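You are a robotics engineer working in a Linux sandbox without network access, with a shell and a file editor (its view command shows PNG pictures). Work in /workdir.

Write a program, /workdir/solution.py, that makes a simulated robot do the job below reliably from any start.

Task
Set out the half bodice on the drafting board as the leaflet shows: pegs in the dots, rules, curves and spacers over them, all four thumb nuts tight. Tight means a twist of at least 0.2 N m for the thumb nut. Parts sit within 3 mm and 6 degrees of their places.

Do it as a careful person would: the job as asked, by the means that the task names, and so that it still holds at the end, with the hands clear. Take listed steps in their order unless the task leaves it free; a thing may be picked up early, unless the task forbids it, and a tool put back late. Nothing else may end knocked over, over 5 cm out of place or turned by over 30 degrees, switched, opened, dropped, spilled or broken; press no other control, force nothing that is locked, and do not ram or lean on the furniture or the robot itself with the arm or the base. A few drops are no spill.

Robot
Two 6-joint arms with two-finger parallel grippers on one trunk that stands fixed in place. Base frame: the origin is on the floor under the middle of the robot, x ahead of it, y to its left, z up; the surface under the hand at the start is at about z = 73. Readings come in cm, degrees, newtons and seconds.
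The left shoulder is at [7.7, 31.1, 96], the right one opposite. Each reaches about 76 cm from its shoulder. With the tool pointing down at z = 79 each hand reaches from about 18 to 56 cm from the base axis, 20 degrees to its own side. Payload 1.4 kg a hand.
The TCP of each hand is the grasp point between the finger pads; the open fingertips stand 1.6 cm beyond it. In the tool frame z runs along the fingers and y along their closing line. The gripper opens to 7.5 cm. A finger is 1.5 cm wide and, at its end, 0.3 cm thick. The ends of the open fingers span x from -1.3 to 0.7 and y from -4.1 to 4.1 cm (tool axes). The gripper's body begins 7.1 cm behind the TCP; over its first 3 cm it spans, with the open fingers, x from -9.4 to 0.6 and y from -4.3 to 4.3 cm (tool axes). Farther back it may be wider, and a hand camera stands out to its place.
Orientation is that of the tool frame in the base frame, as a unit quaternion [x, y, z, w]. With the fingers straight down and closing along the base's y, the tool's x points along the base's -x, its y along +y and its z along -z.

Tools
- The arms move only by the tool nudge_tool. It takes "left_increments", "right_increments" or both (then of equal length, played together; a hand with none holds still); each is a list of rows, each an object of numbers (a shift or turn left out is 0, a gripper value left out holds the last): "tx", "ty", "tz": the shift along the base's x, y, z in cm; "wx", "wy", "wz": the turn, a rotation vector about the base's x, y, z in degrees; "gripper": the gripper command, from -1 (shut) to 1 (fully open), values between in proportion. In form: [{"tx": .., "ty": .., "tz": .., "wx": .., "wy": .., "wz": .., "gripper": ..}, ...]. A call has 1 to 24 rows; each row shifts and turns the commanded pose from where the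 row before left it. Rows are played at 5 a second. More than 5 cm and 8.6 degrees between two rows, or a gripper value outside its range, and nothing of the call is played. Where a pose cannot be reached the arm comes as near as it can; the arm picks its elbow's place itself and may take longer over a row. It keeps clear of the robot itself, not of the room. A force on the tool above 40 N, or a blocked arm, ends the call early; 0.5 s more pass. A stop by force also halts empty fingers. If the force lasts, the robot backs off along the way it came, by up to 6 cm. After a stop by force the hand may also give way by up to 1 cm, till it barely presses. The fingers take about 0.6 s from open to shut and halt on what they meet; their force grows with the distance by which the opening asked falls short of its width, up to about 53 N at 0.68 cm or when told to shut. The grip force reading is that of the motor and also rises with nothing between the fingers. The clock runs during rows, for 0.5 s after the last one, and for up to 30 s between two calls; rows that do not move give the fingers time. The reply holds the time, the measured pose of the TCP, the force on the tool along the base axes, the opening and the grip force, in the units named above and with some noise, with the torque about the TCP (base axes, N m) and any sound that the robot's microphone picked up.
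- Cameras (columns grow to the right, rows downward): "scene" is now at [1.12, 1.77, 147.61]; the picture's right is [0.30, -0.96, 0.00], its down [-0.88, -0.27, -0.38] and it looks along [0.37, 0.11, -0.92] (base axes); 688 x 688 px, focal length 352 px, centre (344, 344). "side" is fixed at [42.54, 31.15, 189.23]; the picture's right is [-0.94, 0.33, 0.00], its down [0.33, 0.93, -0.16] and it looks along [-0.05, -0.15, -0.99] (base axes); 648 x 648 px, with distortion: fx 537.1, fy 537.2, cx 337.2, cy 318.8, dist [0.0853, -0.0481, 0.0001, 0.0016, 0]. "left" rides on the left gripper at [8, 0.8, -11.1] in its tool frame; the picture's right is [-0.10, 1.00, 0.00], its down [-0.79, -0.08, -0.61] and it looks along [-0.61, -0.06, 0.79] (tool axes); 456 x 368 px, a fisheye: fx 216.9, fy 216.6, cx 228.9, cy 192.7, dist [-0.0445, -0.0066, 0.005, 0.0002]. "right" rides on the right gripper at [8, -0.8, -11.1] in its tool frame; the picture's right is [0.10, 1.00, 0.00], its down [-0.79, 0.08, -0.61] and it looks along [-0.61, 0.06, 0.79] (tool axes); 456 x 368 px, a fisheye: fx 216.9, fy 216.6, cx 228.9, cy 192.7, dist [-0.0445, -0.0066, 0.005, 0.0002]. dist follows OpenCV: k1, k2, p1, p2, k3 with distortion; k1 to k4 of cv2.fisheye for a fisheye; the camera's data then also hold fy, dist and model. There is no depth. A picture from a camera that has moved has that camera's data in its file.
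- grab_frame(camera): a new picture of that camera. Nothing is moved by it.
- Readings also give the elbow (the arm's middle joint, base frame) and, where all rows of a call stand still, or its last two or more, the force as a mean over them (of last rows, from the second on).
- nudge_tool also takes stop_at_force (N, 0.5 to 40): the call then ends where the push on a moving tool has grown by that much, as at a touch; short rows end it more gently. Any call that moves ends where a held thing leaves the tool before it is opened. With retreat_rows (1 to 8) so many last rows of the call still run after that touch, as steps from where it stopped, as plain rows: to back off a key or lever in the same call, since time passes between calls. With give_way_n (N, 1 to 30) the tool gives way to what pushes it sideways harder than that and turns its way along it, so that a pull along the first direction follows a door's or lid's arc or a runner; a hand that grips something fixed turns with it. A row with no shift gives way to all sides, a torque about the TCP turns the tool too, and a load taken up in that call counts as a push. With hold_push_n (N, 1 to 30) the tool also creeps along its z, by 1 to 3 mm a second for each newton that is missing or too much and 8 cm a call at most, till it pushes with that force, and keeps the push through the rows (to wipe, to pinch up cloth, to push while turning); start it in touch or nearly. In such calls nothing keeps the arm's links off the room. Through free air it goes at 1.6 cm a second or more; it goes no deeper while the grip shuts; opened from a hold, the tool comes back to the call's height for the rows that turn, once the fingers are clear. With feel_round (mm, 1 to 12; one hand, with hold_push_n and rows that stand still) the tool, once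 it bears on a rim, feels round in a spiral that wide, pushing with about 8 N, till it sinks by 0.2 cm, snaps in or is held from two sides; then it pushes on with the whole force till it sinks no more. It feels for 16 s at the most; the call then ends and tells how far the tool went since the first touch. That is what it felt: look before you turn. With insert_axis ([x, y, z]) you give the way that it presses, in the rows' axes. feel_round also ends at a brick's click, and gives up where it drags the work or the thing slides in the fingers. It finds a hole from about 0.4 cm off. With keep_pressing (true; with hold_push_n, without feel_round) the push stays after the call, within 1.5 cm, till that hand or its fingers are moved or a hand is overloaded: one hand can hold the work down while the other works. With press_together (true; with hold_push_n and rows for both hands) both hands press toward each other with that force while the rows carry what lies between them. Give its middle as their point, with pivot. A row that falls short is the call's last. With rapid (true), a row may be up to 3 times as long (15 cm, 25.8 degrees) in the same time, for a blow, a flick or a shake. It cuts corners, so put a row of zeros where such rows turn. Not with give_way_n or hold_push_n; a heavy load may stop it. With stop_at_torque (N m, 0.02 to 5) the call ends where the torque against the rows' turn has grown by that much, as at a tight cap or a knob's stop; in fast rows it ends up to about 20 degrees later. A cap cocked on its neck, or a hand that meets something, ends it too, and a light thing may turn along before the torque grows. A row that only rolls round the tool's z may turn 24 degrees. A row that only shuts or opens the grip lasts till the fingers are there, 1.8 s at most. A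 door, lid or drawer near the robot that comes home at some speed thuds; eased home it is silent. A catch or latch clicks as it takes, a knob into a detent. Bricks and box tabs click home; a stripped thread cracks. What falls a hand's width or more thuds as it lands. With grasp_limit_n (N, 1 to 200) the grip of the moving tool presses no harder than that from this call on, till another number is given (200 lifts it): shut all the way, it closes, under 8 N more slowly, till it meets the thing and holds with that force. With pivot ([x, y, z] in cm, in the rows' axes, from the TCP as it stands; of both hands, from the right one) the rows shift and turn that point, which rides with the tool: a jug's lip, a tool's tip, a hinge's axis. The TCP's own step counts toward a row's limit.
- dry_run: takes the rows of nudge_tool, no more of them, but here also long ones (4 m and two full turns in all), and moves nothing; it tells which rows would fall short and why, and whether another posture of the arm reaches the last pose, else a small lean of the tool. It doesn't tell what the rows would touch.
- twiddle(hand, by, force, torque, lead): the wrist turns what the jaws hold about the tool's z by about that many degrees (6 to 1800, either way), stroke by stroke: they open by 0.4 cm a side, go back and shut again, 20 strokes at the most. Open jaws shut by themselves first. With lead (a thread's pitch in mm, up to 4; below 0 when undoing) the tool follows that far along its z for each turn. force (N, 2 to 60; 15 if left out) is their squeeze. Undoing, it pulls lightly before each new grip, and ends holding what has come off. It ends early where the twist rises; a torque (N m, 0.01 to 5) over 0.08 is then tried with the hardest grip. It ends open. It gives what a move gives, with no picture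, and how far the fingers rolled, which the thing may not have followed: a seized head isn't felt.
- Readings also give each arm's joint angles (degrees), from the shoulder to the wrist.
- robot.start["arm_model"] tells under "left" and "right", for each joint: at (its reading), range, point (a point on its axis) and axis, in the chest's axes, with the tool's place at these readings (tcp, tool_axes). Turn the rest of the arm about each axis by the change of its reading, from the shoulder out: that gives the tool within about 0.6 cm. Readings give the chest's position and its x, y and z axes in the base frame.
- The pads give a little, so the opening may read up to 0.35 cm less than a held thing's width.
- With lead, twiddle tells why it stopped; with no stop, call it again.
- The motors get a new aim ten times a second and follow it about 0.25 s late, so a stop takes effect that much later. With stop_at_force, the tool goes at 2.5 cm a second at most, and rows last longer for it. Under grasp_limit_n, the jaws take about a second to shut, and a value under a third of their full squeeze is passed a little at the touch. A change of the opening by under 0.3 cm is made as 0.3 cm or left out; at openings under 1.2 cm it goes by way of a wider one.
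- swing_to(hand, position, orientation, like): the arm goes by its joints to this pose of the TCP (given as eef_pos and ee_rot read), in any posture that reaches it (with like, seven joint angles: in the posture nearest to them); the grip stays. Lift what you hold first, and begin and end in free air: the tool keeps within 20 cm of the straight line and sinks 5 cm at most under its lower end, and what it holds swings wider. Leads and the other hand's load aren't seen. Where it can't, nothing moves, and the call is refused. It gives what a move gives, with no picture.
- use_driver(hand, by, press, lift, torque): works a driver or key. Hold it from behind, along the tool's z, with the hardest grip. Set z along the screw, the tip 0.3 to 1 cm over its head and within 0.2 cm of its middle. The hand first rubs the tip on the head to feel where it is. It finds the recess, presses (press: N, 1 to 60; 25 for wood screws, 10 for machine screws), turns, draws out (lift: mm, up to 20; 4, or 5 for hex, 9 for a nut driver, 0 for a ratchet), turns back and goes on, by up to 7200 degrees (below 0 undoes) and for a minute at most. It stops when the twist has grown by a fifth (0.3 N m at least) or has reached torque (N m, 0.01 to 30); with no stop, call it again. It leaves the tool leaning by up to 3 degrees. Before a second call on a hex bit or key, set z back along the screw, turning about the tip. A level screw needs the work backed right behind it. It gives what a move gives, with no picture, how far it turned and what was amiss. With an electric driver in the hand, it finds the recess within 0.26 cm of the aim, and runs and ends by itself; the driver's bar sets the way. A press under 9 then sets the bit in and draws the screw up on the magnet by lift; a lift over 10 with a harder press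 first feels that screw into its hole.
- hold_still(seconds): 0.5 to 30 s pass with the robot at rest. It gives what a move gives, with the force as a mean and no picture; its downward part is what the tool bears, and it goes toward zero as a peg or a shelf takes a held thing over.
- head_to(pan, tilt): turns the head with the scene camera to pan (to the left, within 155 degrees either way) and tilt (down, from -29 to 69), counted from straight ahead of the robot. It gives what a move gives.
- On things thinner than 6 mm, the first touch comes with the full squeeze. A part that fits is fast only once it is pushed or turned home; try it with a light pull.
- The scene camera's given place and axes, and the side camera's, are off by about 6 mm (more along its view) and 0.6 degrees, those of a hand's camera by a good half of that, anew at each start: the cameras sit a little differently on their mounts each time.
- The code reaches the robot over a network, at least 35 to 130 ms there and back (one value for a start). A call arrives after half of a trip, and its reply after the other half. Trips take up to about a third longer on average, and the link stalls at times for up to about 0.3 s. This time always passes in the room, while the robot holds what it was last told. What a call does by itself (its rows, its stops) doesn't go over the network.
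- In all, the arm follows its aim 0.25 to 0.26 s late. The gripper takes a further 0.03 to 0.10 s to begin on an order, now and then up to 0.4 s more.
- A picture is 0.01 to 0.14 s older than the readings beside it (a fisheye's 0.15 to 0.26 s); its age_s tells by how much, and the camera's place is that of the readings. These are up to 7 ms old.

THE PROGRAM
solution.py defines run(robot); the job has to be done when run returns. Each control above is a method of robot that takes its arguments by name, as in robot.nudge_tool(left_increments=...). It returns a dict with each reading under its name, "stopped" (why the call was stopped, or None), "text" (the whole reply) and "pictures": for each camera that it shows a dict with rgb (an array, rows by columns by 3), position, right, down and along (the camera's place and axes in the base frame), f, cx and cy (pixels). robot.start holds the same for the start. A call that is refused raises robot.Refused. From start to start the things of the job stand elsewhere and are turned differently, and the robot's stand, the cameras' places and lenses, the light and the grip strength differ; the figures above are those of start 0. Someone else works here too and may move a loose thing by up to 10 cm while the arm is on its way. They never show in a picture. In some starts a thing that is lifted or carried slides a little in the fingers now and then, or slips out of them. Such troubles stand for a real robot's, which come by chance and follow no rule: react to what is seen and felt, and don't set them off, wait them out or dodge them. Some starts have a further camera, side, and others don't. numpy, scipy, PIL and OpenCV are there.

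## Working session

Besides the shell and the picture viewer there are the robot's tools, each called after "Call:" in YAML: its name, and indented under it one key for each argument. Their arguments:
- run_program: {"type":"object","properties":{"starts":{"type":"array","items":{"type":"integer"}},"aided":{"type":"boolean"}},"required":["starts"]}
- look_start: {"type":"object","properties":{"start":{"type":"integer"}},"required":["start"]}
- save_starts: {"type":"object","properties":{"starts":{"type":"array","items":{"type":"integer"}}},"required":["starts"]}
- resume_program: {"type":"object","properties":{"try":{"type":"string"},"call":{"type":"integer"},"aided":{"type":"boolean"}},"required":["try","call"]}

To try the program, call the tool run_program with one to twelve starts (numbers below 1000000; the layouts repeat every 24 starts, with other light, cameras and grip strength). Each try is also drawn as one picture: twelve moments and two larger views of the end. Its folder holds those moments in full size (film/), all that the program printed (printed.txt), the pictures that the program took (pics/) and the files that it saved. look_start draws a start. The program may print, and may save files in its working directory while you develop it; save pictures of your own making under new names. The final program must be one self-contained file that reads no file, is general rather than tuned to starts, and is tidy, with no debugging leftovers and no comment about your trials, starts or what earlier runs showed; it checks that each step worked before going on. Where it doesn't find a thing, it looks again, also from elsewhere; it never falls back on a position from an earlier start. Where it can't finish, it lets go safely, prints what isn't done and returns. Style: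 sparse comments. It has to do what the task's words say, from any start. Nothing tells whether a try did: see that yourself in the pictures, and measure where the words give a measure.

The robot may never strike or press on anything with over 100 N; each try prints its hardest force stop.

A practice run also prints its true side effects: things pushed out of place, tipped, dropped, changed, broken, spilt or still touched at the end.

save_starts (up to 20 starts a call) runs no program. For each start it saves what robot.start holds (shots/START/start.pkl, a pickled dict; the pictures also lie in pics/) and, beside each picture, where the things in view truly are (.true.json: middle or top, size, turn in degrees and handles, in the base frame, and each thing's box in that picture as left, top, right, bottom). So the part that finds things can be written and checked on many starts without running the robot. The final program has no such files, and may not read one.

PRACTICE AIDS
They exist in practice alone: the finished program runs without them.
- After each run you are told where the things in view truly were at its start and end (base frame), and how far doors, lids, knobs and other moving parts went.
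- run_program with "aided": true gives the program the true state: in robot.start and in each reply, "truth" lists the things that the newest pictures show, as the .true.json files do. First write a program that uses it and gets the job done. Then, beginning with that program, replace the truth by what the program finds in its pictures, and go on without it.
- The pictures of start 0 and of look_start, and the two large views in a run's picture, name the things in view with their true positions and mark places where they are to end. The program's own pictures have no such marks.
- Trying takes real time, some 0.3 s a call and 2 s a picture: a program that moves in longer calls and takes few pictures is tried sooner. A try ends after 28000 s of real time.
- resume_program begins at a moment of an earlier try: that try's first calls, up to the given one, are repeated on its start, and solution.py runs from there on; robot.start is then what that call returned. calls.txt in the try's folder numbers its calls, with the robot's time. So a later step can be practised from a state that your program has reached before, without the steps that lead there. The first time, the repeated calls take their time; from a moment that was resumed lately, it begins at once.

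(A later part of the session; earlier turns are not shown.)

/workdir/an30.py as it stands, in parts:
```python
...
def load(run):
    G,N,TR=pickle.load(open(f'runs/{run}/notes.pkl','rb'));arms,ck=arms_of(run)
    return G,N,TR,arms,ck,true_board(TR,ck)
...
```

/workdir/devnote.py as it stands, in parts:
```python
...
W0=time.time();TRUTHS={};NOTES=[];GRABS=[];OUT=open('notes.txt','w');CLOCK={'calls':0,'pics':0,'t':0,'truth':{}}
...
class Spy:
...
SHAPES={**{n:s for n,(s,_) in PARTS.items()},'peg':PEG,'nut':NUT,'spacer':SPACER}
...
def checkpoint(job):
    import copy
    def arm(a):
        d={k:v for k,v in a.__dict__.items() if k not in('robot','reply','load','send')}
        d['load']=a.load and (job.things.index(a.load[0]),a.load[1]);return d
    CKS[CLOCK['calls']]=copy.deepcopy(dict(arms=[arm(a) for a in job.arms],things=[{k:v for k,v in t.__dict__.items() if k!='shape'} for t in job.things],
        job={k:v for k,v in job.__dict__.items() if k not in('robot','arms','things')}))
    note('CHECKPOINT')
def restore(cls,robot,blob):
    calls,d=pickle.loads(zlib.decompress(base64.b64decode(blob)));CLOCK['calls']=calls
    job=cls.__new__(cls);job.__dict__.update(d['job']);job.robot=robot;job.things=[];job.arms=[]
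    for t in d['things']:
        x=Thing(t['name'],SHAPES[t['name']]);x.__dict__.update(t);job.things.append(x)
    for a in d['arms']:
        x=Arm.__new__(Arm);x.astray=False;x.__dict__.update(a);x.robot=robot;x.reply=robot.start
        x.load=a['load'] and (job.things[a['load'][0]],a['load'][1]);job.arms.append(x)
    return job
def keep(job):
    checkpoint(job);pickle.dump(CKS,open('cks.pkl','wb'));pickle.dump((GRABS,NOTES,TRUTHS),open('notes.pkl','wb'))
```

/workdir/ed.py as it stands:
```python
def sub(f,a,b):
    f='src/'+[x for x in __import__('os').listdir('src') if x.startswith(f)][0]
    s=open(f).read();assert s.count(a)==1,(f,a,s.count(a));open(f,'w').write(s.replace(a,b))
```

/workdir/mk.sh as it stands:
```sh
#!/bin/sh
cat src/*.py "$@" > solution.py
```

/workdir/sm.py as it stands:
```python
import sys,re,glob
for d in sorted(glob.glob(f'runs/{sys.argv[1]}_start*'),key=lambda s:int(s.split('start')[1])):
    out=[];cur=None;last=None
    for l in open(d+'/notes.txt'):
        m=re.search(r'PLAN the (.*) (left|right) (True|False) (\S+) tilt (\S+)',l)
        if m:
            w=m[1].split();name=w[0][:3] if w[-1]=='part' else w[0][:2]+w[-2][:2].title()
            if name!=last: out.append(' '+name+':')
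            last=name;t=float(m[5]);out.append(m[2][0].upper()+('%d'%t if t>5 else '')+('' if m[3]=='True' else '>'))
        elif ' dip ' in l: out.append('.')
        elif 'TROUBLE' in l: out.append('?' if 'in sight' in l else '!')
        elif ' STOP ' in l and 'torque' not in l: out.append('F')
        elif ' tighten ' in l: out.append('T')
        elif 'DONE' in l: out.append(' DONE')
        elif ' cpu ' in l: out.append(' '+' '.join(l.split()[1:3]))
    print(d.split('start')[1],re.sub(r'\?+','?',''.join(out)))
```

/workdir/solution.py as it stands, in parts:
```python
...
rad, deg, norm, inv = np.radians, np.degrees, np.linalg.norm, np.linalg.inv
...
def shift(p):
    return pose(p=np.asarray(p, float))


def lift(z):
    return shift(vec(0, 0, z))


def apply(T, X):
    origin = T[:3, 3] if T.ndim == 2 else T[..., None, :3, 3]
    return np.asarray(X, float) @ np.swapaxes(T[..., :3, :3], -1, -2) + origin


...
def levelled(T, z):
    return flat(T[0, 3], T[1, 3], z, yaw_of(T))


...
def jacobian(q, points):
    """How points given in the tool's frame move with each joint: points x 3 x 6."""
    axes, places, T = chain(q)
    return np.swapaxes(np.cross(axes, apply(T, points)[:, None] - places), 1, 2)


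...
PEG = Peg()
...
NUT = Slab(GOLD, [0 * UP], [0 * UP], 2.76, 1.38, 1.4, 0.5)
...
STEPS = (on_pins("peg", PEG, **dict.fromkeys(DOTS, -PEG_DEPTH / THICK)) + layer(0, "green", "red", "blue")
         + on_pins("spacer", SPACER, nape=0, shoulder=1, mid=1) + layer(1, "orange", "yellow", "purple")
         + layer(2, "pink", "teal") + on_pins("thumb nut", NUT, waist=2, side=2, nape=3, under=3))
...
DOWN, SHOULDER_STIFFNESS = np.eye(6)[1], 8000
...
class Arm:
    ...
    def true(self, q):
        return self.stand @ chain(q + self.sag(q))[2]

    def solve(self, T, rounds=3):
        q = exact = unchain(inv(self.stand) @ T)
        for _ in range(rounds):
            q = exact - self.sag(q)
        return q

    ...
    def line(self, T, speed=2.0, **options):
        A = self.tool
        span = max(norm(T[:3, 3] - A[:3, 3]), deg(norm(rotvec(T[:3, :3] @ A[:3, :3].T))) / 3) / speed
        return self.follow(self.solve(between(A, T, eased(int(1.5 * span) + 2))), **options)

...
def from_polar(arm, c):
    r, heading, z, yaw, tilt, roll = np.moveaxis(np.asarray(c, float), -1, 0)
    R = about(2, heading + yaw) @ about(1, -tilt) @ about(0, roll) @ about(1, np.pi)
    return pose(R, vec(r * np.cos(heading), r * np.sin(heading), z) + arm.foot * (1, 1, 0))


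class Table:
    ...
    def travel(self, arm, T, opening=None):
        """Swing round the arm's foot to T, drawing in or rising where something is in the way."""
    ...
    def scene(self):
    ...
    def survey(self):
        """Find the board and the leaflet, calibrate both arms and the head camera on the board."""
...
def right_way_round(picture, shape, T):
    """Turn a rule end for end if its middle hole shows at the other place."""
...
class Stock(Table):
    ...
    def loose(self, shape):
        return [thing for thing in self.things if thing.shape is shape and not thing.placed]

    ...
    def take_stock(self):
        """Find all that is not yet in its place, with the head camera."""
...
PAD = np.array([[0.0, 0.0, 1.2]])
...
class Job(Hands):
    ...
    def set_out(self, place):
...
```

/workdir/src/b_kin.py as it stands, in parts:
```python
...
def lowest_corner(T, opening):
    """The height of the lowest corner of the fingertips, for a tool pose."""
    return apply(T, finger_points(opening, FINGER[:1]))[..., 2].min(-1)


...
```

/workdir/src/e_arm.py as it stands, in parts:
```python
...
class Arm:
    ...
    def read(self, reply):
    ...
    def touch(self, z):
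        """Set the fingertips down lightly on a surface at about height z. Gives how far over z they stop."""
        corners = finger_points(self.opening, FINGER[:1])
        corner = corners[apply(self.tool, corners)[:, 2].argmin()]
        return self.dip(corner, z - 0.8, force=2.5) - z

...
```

```bash
cd /workdir && cat > main.py <<'EOF'
SHORT_NUT=250;WALL=1700;TROUBLES=7
class Enough(Exception): pass
_ck=checkpoint;_note=note;NT=[0]
def note(tag,*a):
    _note(tag,*a);NT[0]+=tag=='TROUBLE'
def checkpoint(job):
    _ck(job)
    if not NT[1:] and (time.time()-W0>WALL or NT[0]>=TROUBLES): NT.append(1);raise Enough()
def elbow_test(j):
    arm=j.arms[0]
    j.travel(arm,from_polar(arm,(50,rad(50),92,0,rad(30),0)))
    for r in np.arange(54,70,1.0):
        T=from_polar(arm,(r,rad(50),92,0,rad(30),0));q=arm.solve(T)
        if deg(q[2])>62: continue
        ok=arm.line(T);note('elbow',r,ok,deg(q),deg(arm.q-q),deg(arm.bias))
        if deg(q[2])<33 or not ok: break
def run(robot):
    robot=Spy(robot)
    j=restore(Job,robot,BLOB) if 'BLOB' in globals() else Job(robot)
    try:
        if j.board is None: j.survey();elbow_test(j);checkpoint(j)
        if not any(t.lifted for t in j.things): j.take_stock()
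        for place in STEPS[sum(t.place is not None and (t.shape is not NUT or t.tight) for t in j.things):]: j.set_out(place)
        j.scene();note('DONE')
    except Exception: note('EXC',traceback.format_exc())
    import resource;note('cpu',time.process_time(),'MB',resource.getrusage(0).ru_maxrss/1024)
    NT.append(1);keep(j)
EOF
sed -i "s/(True|False) (\\\\S+) tilt/(seat|relay|drag) (\\\\S+) tilt/; s/('' if m\[3\]=='True' else '>')/dict(seat='',relay='>',drag='~')[m[3]]/" sm.py && grep -n "seat" sm.py; sed -i 's/^WALL.*//' main.py; ./mk.sh devnote.py main.py; python3 -m pyflakes solution.py 2>/dev/null | head; sed -i 's/WALL=1700/WALL=330/' main.py; ./mk.sh devnote.py main.py
```

```text
5:        m=re.search(r'PLAN the (.*) (left|right) (seat|relay|drag) (\S+) tilt (\S+)',l)
9:            last=name;t=float(m[5]);out.append(m[2][0].upper()+('%d'%t if t>5 else '')+dict(seat='',relay='>',drag='~')[m[3]])
```

Call:
run_program:
  starts: [26,33]
  aided: true

```text
start 26: the program crashed; ended at 417 s after 203 calls; force stops 0; side effects: none; picture: runs/032_start26/film.png
truly, at the start (base frame, cm): drafting board middle [36.7, 18.2, 75.9], turned -93.0 degrees; brass peg middle [57.9, 40.3, 75.8], turned 95.0 degrees; brass peg middle [58.3, 36.3, 75.8], turned 95.0 degrees; brass peg middle [58.6, 32.3, 75.8], turned 95.0 degrees; brass peg middle [59.0, 28.3, 75.8], turned 95.0 degrees; brass peg middle [59.3, 24.4, 75.8], turned 95.0 degrees; blue centre line rule middle [41.5, 45.5, 73.4], turned 0.0 degrees; red armhole line rule middle [33.8, 60.7, 73.4], turned -8.0 degrees; green side seam rule middle [33.5, -10.5, 73.4], turned 7.0 degrees; yellow chest line rule middle [33.9, 50.3, 73.4], turned -180.0 degrees; orange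 waist line rule middle [39.1, 67.2, 73.4], turned 176.0 degrees; purple neckline curve middle [29.9, -25.5, 73.4], turned -101.0 degrees; teal shoulder rule middle [55.9, -21.9, 73.4], turned 44.0 degrees; pink armhole curve middle [43.4, -22.1, 73.4], turned -94.0 degrees; black spacer middle [58.6, 17.0, 73.4], turned 78.0 degrees; black spacer middle [56.0, 10.4, 73.4], turned 124.0 degrees
truly, at the end (base frame, cm): drafting board middle [36.7, 18.2, 75.9], turned -93.0 degrees; brass peg middle [58.8, 40.6, 75.8], turned 86.0 degrees; brass peg middle [49.4, 30.4, 76.0], turned -12.0 degrees; brass peg middle [48.7, 15.1, 76.0], turned 171.0 degrees; brass peg middle [59.5, 28.5, 75.8], turned 95.0 degrees; brass peg middle [59.7, 24.5, 75.8], turned 98.0 degrees; blue centre line rule middle [41.5, 45.5, 73.4], turned 0.0 degrees; red armhole line rule middle [33.8, 60.7, 73.4], turned -8.0 degrees; green side seam rule middle [33.5, -10.5, 73.4], turned 7.0 degrees; yellow chest line rule middle [33.9, 50.3, 73.4], turned -180.0 degrees; orange waist line rule middle [39.1, 67.2, 73.4], turned 176.0 degrees; purple neckline curve middle [29.9, -25.5, 73.4], turned -101.0 degrees; teal shoulder rule middle [55.9, -21.9, 73.4], turned 44.0 degrees; pink armhole curve middle [43.4, -22.1, 73.4], turned -94.0 degrees; black spacer middle [58.6, 17.0, 73.4], turned 78.0 degrees; black spacer middle [56.0, 10.4, 73.4], turned 124.0 degrees
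Traceback (most recent call last):
  File "solution.py", line 1906, in run
    NT.append(1);keep(j)
                 ~~~~^^^
  File "solution.py", line 1879, in keep
    checkpoint(job);pickle.dump(CKS,open('cks.pkl','wb'));pickle.dump((GRABS,NOTES,TRUTHS),open('notes.pkl','wb'))
                    ~~~~~~~~~~~^^^^^^^^^^^^^^^^^^^^^^^^^^
_pickle.PicklingError: Can't pickle <class '<run_path>.Place'>: import of module '<run_path>' failed

start 33: the program crashed; ended at 393 s after 201 calls; force stops 0; side effects: none; picture: runs/032_start33/film.png
truly, at the start (base frame, cm): drafting board middle [36.8, 12.4, 75.9], turned -89.0 degrees; brass peg middle [58.4, 35.5, 75.8], turned 89.0 degrees; brass peg middle [58.3, 31.5, 75.8], turned 89.0 degrees; brass peg middle [58.3, 27.5, 75.8], turned 89.0 degrees; brass peg middle [58.2, 23.5, 75.8], turned 89.0 degrees; brass peg middle [58.1, 19.5, 75.8], turned 89.0 degrees; blue centre line rule middle [41.5, 40.5, 73.4], turned 0.0 degrees; red armhole line rule middle [36.7, 53.3, 73.4], turned 1.0 degrees; green side seam rule middle [31.3, -17.6, 73.4], turned 4.0 degrees; yellow chest line rule middle [47.6, 46.7, 73.4], turned -180.0 degrees; orange waist line rule middle [39.2, 61.8, 73.4], turned -175.0 degrees; purple neckline curve middle [29.8, -28.8, 73.4], turned -94.0 degrees; teal shoulder rule middle [58.5, -33.7, 73.4], turned -61.0 degrees; pink armhole curve middle [44.5, -37.2, 73.4], turned 118.0 degrees; black spacer middle [56.3, 14.0, 73.4], turned 26.0 degrees; black spacer middle [56.8, -10.5, 73.4], turned 151.0 degrees
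truly, at the end (base frame, cm): drafting board middle [36.8, 12.4, 75.9], turned -89.0 degrees; brass peg middle [58.4, 35.6, 75.8], turned 88.0 degrees; brass peg middle [48.9, 10.0, 76.0], turned 58.0 degrees; brass peg middle [58.2, 27.5, 75.8], turned 89.0 degrees; brass peg middle [58.1, 23.6, 75.8], turned 87.0 degrees; brass peg middle [48.8, 25.2, 76.0], turned 79.0 degrees; blue centre line rule middle [41.5, 40.5, 73.4], turned 0.0 degrees; red armhole line rule middle [36.7, 53.3, 73.4], turned 1.0 degrees; green side seam rule middle [31.3, -17.6, 73.4], turned 4.0 degrees; yellow chest line rule middle [47.6, 46.7, 73.4], turned -180.0 degrees; orange waist line rule middle [39.2, 61.8, 73.4], turned -175.0 degrees; purple neckline curve middle [29.8, -28.8, 73.4], turned -94.0 degrees; teal shoulder rule middle [58.5, -33.7, 73.4], turned -61.0 degrees; pink armhole curve middle [44.5, -37.2, 73.4], turned 118.0 degrees; black spacer middle [56.3, 14.0, 73.4], turned 26.0 degrees; black spacer middle [56.8, -10.5, 73.4], turned 151.0 degrees
Traceback (most recent call last):
  File "solution.py", line 1906, in run
    NT.append(1);keep(j)
                 ~~~~^^^
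  File "solution.py", line 1879, in keep
    checkpoint(job);pickle.dump(CKS,open('cks.pkl','wb'));pickle.dump((GRABS,NOTES,TRUTHS),open('notes.pkl','wb'))
                    ~~~~~~~~~~~^^^^^^^^^^^^^^^^^^^^^^^^^^
_pickle.PicklingError: Can't pickle <class '<run_path>.Place'>: import of module '<run_path>' failed
```

```bash
cd /workdir && python3 - <<'EOF'
s=open('devnote.py').read()
s=s.replace("things=[{k:v for k,v in t.__dict__.items() if k!='shape'} for t in job.things]","things=[{k:(v if k!='place' or v is None else STEPS.index(v)) for k,v in t.__dict__.items() if k!='shape'} for t in job.things]")
s=s.replace("job={k:v for k,v in job.__dict__.items() if k not in('robot','arms','things')}","job={k:(v if k!='letdowns' else [([n for n in SHAPES if SHAPES[n] is a][0],b) for a,b in v]) for k,v in job.__dict__.items() if k not in('robot','arms','things')}")
s=s.replace("x.__dict__.update(t);job.things.append(x)","x.__dict__.update(t);x.place=None if x.place is None else STEPS[x.place];job.things.append(x)")
s=s.replace("job.robot=robot;job.things=[]","job.letdowns=[(SHAPES[a],b) for a,b in job.letdowns];job.robot=robot;job.things=[]")
open('devnote.py','w').write(s)
EOF
grep -v " held \| board \| stock " runs/032_start26/notes.txt | cut -c1-260 | head -120
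```

```text
c49 t117 w86 touch True -0.22 0.08 (np.float64(0.9761904761904762), 205)
c56 t129 w94 touch True -0.21 0.10 (np.float64(0.9688888888888889), 218)
c57 t131 w96 calibrated [np.float64(0.036), np.float64(0.054)] [ 0.19  0.01  0.08  5.52  0.71 -1.99] [-0.15 -0.03 -0.08]
c103 t247 w182 touch True -0.12 0.03 (np.float64(0.9234042553191489), 217)
c110 t257 w191 touch True -0.08 0.01 (np.float64(0.7905759162303665), 151)
c111 t259 w193 calibrated [np.float64(0.023), np.float64(0.002)] [ 0.1   0.27 -0.76 -2.83  0.8  -0.06] [-0.2   0.13 -0.3 ]
c115 t275 w204 elbow 54.00 True [51.96 41.92 61.87 39.78 -0.05  4.09] [-0.06  0.07  0.29 -0.55 -0.07 -0.  ] [ 0.12  0.15 -0.28  0.06 -0.09  0.02]
c116 t276 w205 elbow 55.00 True [51.92 44.91 56.71 41.93 -0.07  4.05] [-0.02 -0.3   0.53 -0.44 -0.04  0.04] [ 0.12  0.3  -0.54  0.28 -0.09  0.02]
c117 t278 w206 elbow 56.00 True [51.88 48.21 50.88 44.45 -0.09  4.02] [ 0.02 -0.17  0.05 -0.05 -0.02 -0.03] [ 0.12  0.38 -0.56  0.31 -0.09  0.02]
c118 t279 w206 elbow 57.00 True [51.84 52.02 43.99 47.52 -0.11  3.98] [-0.07 -0.63  1.04 -0.74 -0.    0.01] [ 0.12  0.7  -0.96  0.68 -0.09  0.02]
c119 t281 w207 elbow 58.00 True [51.8  56.81 35.07 51.65 -0.13  3.95] [-0.03  0.36  0.31  0.18  0.01  0.04] [ 0.12  0.52 -1.12  0.59 -0.09  0.02]
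c120 t282 w208 elbow 59.00 True [51.76 59.7  30.01 53.82 -0.15  3.92] [ 0.   -0.31  0.81 -1.38  0.03 -0.03] [ 0.12  0.67 -1.52  0.59 -0.09  0.02]
c120 t282 w208 CHECKPOINT
c122 t287 w212 follow [(np.float64(0.982532751091703), 450)] [np.float64(0.0005153112962951622)]
c122 t287 w215 CHECKPOINT
c122 t287 w215 PLAN the peg at the neck point left seat 1.64 tilt 0.00 [ 12.  61.  61.  52.  -1. -96.] [ 1. 52. 78. 44. -1. -5.]
c126 t298 w223 sight #126 peg 0.70 16 moved [9.88 4.45] -0.00
c128 t300 w225 sight #128 peg 0.87 20 moved [-0.62 -0.6 ] 0.00
c131 t303 w228 sight #131 peg 0.83 19 moved [ 0.87 -0.03] -0.00
c135 t310 w236 grip peg over -0.22 off [5.44 0.81 0.01] width 0.64
c140 t320 w248 aim step [-4.52 -0.1  -0.  ] miss 23.98 over 5.16
c142 t322 w251 aim step [ 0.01  0.17 -0.  ] miss 0.59 over 0.66
c144 t326 w255 dip 0.91 0.91 [4.52 0.24] [-1.6, -0.6, 3.5]
c145 t327 w258 down -0.03 [1.4  0.08] [-0.   -0.06  0.1 ] [7.7, 0.6, 6.5]
c149 t332 w262 confirm #149 peg 0.92 23 True [ 0.14 -0.48 -0.06] [ 0.05 -0.1  -0.  ]
c149 t332 w262 TRUTH peg [([59.1, 40.6, 75.8], 87.0, 9), ([49.4, 30.4, 76.0], -12.0, 0), ([59.3, 32.4, 75.8], 90.0, 0), ([59.5, 28.4, 75.8], 91.0, 0), ([59.7, 24.4, 75.8], 93.0, 0)]
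c149 t332 w262 CHECKPOINT
c149 t332 w262 PLAN the peg at the chest point left seat 1.80 tilt 0.00 [   7.   60.   63.   51.   -1. -101.] [-21.  57.  69.  49.  -0.   4.]
c152 t338 w268 sight #152 peg 0.78 18 moved [15.16  4.83] -0.00
c152 t338 w268 CHECKPOINT
c152 t338 w268 PLAN the peg at the chest point left seat 1.89 tilt 0.00 [  16.   61.   62.   52.   -1. -102.] [-21.  57.  69.  49.  -0.   4.]
c155 t341 w271 sight #155 peg 0.61 14 moved [20.09  8.38] -0.00
c155 t341 w271 CHECKPOINT
c155 t341 w271 PLAN the peg at the chest point left seat 1.90 tilt 0.00 [  2.  62.  60.  53.  -1. -95.] [-21.  57.  69.  49.  -0.   4.]
c158 t345 w274 sight #158 peg 0.87 20 moved [16.29  3.71] 0.00
c158 t345 w274 CHECKPOINT
c158 t345 w274 PLAN the peg at the chest point left seat 2.31 tilt 0.00 [  -2.   62.   58.   54.   -1. -100.] [-21.  57.  69.  49.  -0.   4.]
c161 t348 w277 sight #161 peg 0.91 21 moved [16.2   2.84] -0.00
c161 t348 w277 CHECKPOINT
c161 t348 w277 PLAN the peg at the chest point left seat 3.22 tilt 0.00 [ -3.  65.  52.  57.  -1. 100.] [-21.  57.  69.  49.  -0.   4.]
c166 t362 w287 sight #166 peg 0.78 18 moved [ 4.54 -1.03] 0.00
c168 t364 w289 sight #168 peg 1.00 23 moved [-0.64 -0.52] 0.00
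c173 t373 w297 grip peg over -0.37 off [-0.12 -0.16 -2.02] width 0.65
c178 t383 w310 aim step [-4.8   0.23 -0.  ] miss 25.25 over 5.21
c180 t385 w313 aim step [-0.23 -0.13  0.  ] miss 1.26 over 0.87
c189 t398 w329 aim step [ 0.12 -0.12  0.  ] miss 0.73 over 0.84
c193 t404 w336 aim step [-0.06  0.18 -0.  ] miss 0.70 over 0.78
c196 t407 w340 aim step [-0.1  -0.12  0.  ] miss 0.65 over 0.61
c198 t410 w344 dip 0.70 0.70 [ 2.53 -1.43] [-3.5, 1.3, 2.0]
c199 t412 w346 down -0.02 [ 0.52 -0.34] [ 0.02 -0.29  0.05] [-9.0, 3.9, 2.6]
c203 t416 w351 confirm #203 peg 0.93 25 True [-0.1   0.17 -0.3 ] [-0.01 -0.05  0.  ]
c203 t416 w351 TRUTH peg [([58.8, 40.6, 75.8], 86.0, 10), ([49.4, 30.4, 76.0], -12.0, 0), ([48.7, 15.1, 76.0], 171.0, 0), ([59.5, 28.5, 75.8], 95.0, 7), ([59.7, 24.5, 75.8], 98.0, 7)]
c203 t416 w351 CHECKPOINT
c203 t416 w351 EXC Traceback (most recent call last):
  File "solution.py", line 1902, in run
    for place in STEPS[sum(t.place is not None and (t.shape is not NUT or t.tight) for t in j.things):]: j.set_out(place)
                                                                                                         ~~~~~~~~~^^^^^^^
  File "solution.py", line 1817, in set_out
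    checkpoint(self)  #D
    ~~~~~~~~~~^^^^^^
  File "solution.py", line 1887, in checkpoint
    if not NT[1:] and (time.time()-W0>WALL or NT[0]>=TROUBLES): NT.append(1);raise Enough()
                                                                             ^^^^^^^^^^^^^^
<run_path>.Enough

c203 t416 w351 cpu 13.74 MB 231.73
c203 t416 w351 CHECKPOINT
```

```bash
cd /workdir && grep -v " held \| board \| stock \| aim " runs/032_start33/notes.txt | cut -c1-220 | head -70
```

```text
c52 t124 w92 touch True -0.12 0.10 (np.float64(0.8862745098039215), 226)
c59 t135 w101 touch True -0.10 0.11 (np.float64(0.9768518518518519), 211)
c60 t137 w103 calibrated [np.float64(0.07), np.float64(0.072)] [ 0.49  0.15 -0.31 -3.39  2.9  -2.82] [ 0.01  0.26 -0.74]
c110 t247 w189 touch True -0.16 0.05 (np.float64(0.9752066115702479), 236)
c117 t258 w198 touch True -0.18 0.05 (np.float64(0.9864253393665159), 218)
c118 t260 w200 calibrated [np.float64(0.032), np.float64(0.03)] [-0.71 -0.11  0.04  2.77 -2.49 -4.63] [ 0.2   0.27 -0.84]
c122 t277 w213 elbow 54.00 True [48.35 44.53 59.16 49.02 -3.76  1.99] [ 0.05 -0.06  0.21 -0.48  0.08  0.1 ] [ 0.07  0.21 -0.46  0.06  0.07  0.04]
c123 t278 w214 elbow 55.00 True [48.38 47.71 53.55 51.43 -3.75  2.01] [ 0.02 -0.2   0.23 -0.24 -0.26 -0.22] [ 0.07  0.31 -0.58  0.18  0.07  0.04]
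c124 t280 w215 elbow 56.00 True [48.4  51.31 47.05 54.31 -3.74  2.03] [ 0.   -0.29  0.54 -0.54 -0.05 -0.12] [ 0.07  0.45 -0.85  0.45  0.07  0.04]
c125 t281 w216 elbow 57.00 True [48.42 55.67 38.97 58.03 -3.73  2.05] [-0.02 -0.33  0.53 -0.35  0.23  0.17] [ 0.07  0.62 -1.11  0.63  0.07  0.04]
c126 t282 w217 elbow 58.00 True [48.44 60.2  30.52 61.94 -3.72  2.06] [-0.04 -0.26  0.56 -0.3  -0.09  0.03] [ 0.07  0.75 -1.39  0.78  0.07  0.04]
c126 t282 w217 CHECKPOINT
c128 t287 w220 follow [(np.float64(0.982532751091703), 450)] [np.float64(0.004416829772665636)]
c128 t287 w223 CHECKPOINT
c128 t287 w223 PLAN the peg at the neck point left seat 3.68 tilt 28.00 [-14.  56.  73.  26.  -9.  -9.] [ -8.  38. 108.   9.  -1.   5.]
c132 t300 w232 sight #132 peg 1.00 23 moved [1.79 2.95] -0.00
c134 t302 w234 sight #134 peg 1.00 23 moved [-0.38 -0.65] 0.00
c139 t310 w241 grip peg over -0.38 off [ 1.68  1.   -2.85] width 0.70
c147 t322 w257 dip 0.41 0.41 [-0.4   0.23] [-1.4, -0.3, 3.0]
c148 t323 w259 down 0.09 [-1.33  0.29] [-0.    0.33  0.21] [-0.9, -0.1, 5.4]
c149 t325 w261 down -0.04 [-1.59  0.16] [-0.    0.41 -0.01] [-2.0, 0.0, 7.4]
c153 t329 w266 confirm #153 peg 0.92 23 True [ 0.31  0.51 -0.14] [-0.13 -0.25 -0.  ]
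c153 t329 w266 TRUTH peg [([58.4, 35.7, 75.8], 90.0, 0), ([58.3, 31.6, 75.8], 89.0, 4), ([58.2, 27.6, 75.8], 89.0, 4), ([58.1, 23.7, 75.8], 89.0, 0), ([48.8, 25.2, 76.0], 79.0, 0)]
c153 t329 w266 CHECKPOINT
c153 t329 w266 PLAN the peg at the chest point left seat 5.37 tilt 35.00 [ 0. 49. 90.  8. -2.  3.] [-25.  42. 104.   2.   0.   7.]
c156 t332 w269 sight #156 peg 0.87 20 moved [5.31 2.69] -0.00
c158 t334 w271 sight #158 peg 0.78 18 moved [ 0.61 -0.22] -0.00
c163 t343 w281 grip peg over -0.32 off [ 1.13  0.21 -2.4 ] width 0.70
c196 t387 w338 dip 0.75 0.75 [ 4.84 -2.35] [-0.3, -0.3, 3.3]
c197 t388 w340 down -0.01 [ 2.63 -0.1 ] [ 0.01 -0.71  0.01] [0.7, -0.5, 5.5]
c201 t393 w345 confirm #201 peg 1.00 25 True [ 0.14  0.39 -0.19] [-0.05  0.01  0.  ]
c201 t393 w345 TRUTH peg [([58.4, 35.6, 75.8], 88.0, 0), ([48.9, 10.0, 76.0], 58.0, 0), ([58.2, 27.5, 75.8], 89.0, 0), ([58.1, 23.6, 75.8], 87.0, 0), ([48.8, 25.2, 76.0], 79.0, 0)]
c201 t393 w345 CHECKPOINT
c201 t393 w345 EXC Traceback (most recent call last):
  File "solution.py", line 1902, in run
    for place in STEPS[sum(t.place is not None and (t.shape is not NUT or t.tight) for t in j.things):]: j.set_out(place)
                                                                                                         ~~~~~~~~~^^^^^^^
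  File "solution.py", line 1817, in set_out
    checkpoint(self)  #D
    ~~~~~~~~~~^^^^^^
  File "solution.py", line 1887, in checkpoint
    if not NT[1:] and (time.time()-W0>WALL or NT[0]>=TROUBLES): NT.append(1);raise Enough()
                                                                             ^^^^^^^^^^^^^^
<run_path>.Enough

c201 t393 w345 cpu 14.64 MB 232.04
c201 t393 w345 CHECKPOINT
```

```bash
cd /workdir && python3 - <<'EOF'
from ed import sub
sub('e','''    def arc_misses(''','''    def raised(self, T, gap, points):
        """The pose from which the shoulder alone lowers points of the tool's frame by gap, so that the tool comes to T."""
        q = self.solve(T)
        return self.true(q + DOWN * gap / jacobian(q, points)[:, 2, 1].mean())

    def arc_misses(''')
sub('i','''                q = arm.solve(board @ entry @ inv(arm.load[1]))
                hover = arm.true(q + DOWN * gap / jacobian(q, points)[:, 2, 1].mean())
''','''                hover = arm.raised(board @ entry @ inv(arm.load[1]), gap, points)
''')
sub('i','''        arm.line(T, speed=1.0, rest=1, free=False)
        grounded = shape is not PEG or not thing.lifted
        over = arm.touch(ground) if grounded else 0
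''','''        grounded = shape is not PEG or not thing.lifted
        self.come_down(arm, arm.raised(T, 0.45 * grounded, PAD))
        over = arm.touch(ground) if grounded else 0
''')
sub('i','''        arm.line(T, speed=0.6, rest=1, free=False)
        over = arm.touch(lowest_corner(T, 0))
''','''        self.come_down(arm, arm.raised(T, 0.45, PAD))
        over = arm.touch(lowest_corner(T, 0))
''')
sub('i','''    def take(self''','''    @staticmethod
    def come_down(arm, T):
        """Land at T from above; the joints' friction is taken up better each time."""
        for attempt in range(3):
            if attempt:
                arm.line(lift(1.8) @ T, rest=0)
            arm.line(T, speed=1.3, rest=3)
            note("land", (apply(arm.tool, PAD) - apply(T, PAD))[0] * 10)  #D
            if norm((apply(arm.tool, PAD) - apply(T, PAD))[0, :2]) < 0.25:
                return

    def take(self''')
sub('h','''                thing.pose = right_way_round(picture, shape, levelled(T, z))
                return True
''','''                thing.pose = right_way_round(picture, shape, levelled(T, z))
                if shape is PEG and search and not thing.lifted:
                    self.nudge_rack(shift((thing.pose - known)[:3, 3]), thing)
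                return True
''')
sub('h','''    def hunt(self''','''    def nudge_rack(self, step, measured):
        self.rack = step @ self.rack
        for peg in self.loose(PEG):
            if peg is not measured and not peg.lifted:
                peg.pose = step @ peg.pose

    def hunt(self''')
EOF
grep " aim " runs/032_start33/notes.txt | cut -c1-120; sed -i 's/WALL=330/WALL=2100/; s/elbow_test(j);check/check/' main.py; ./mk.sh devnote.py main.py; python3 -c "import ast;ast.parse(open('solution.py').read())"
```

```text
c144 t318 w251 aim step [-5.31 -0.11  0.  ] miss 23.20 over 5.82
c146 t320 w255 aim step [-0.13  0.05 -0.  ] miss 0.52 over 0.53
c168 t350 w290 aim step [-5.55  0.04  0.  ] miss 22.23 over 5.82
c170 t353 w293 aim step [ 0.39  0.25 -0.  ] miss 1.65 over 0.60
c177 t362 w305 aim step [ 0.27 -0.1   0.  ] miss 1.02 over 0.49
c181 t367 w311 aim step [-0.31  0.27 -0.  ] miss 1.44 over 0.44
c183 t369 w314 aim step [ 0.43 -0.11  0.  ] miss 1.58 over 0.47
c191 t381 w329 aim step [-0.66  0.05 -0.  ] miss 2.38 over 0.43
c193 t382 w332 aim step [ 0.36 -0.03  0.  ] miss 1.30 over 0.50
```

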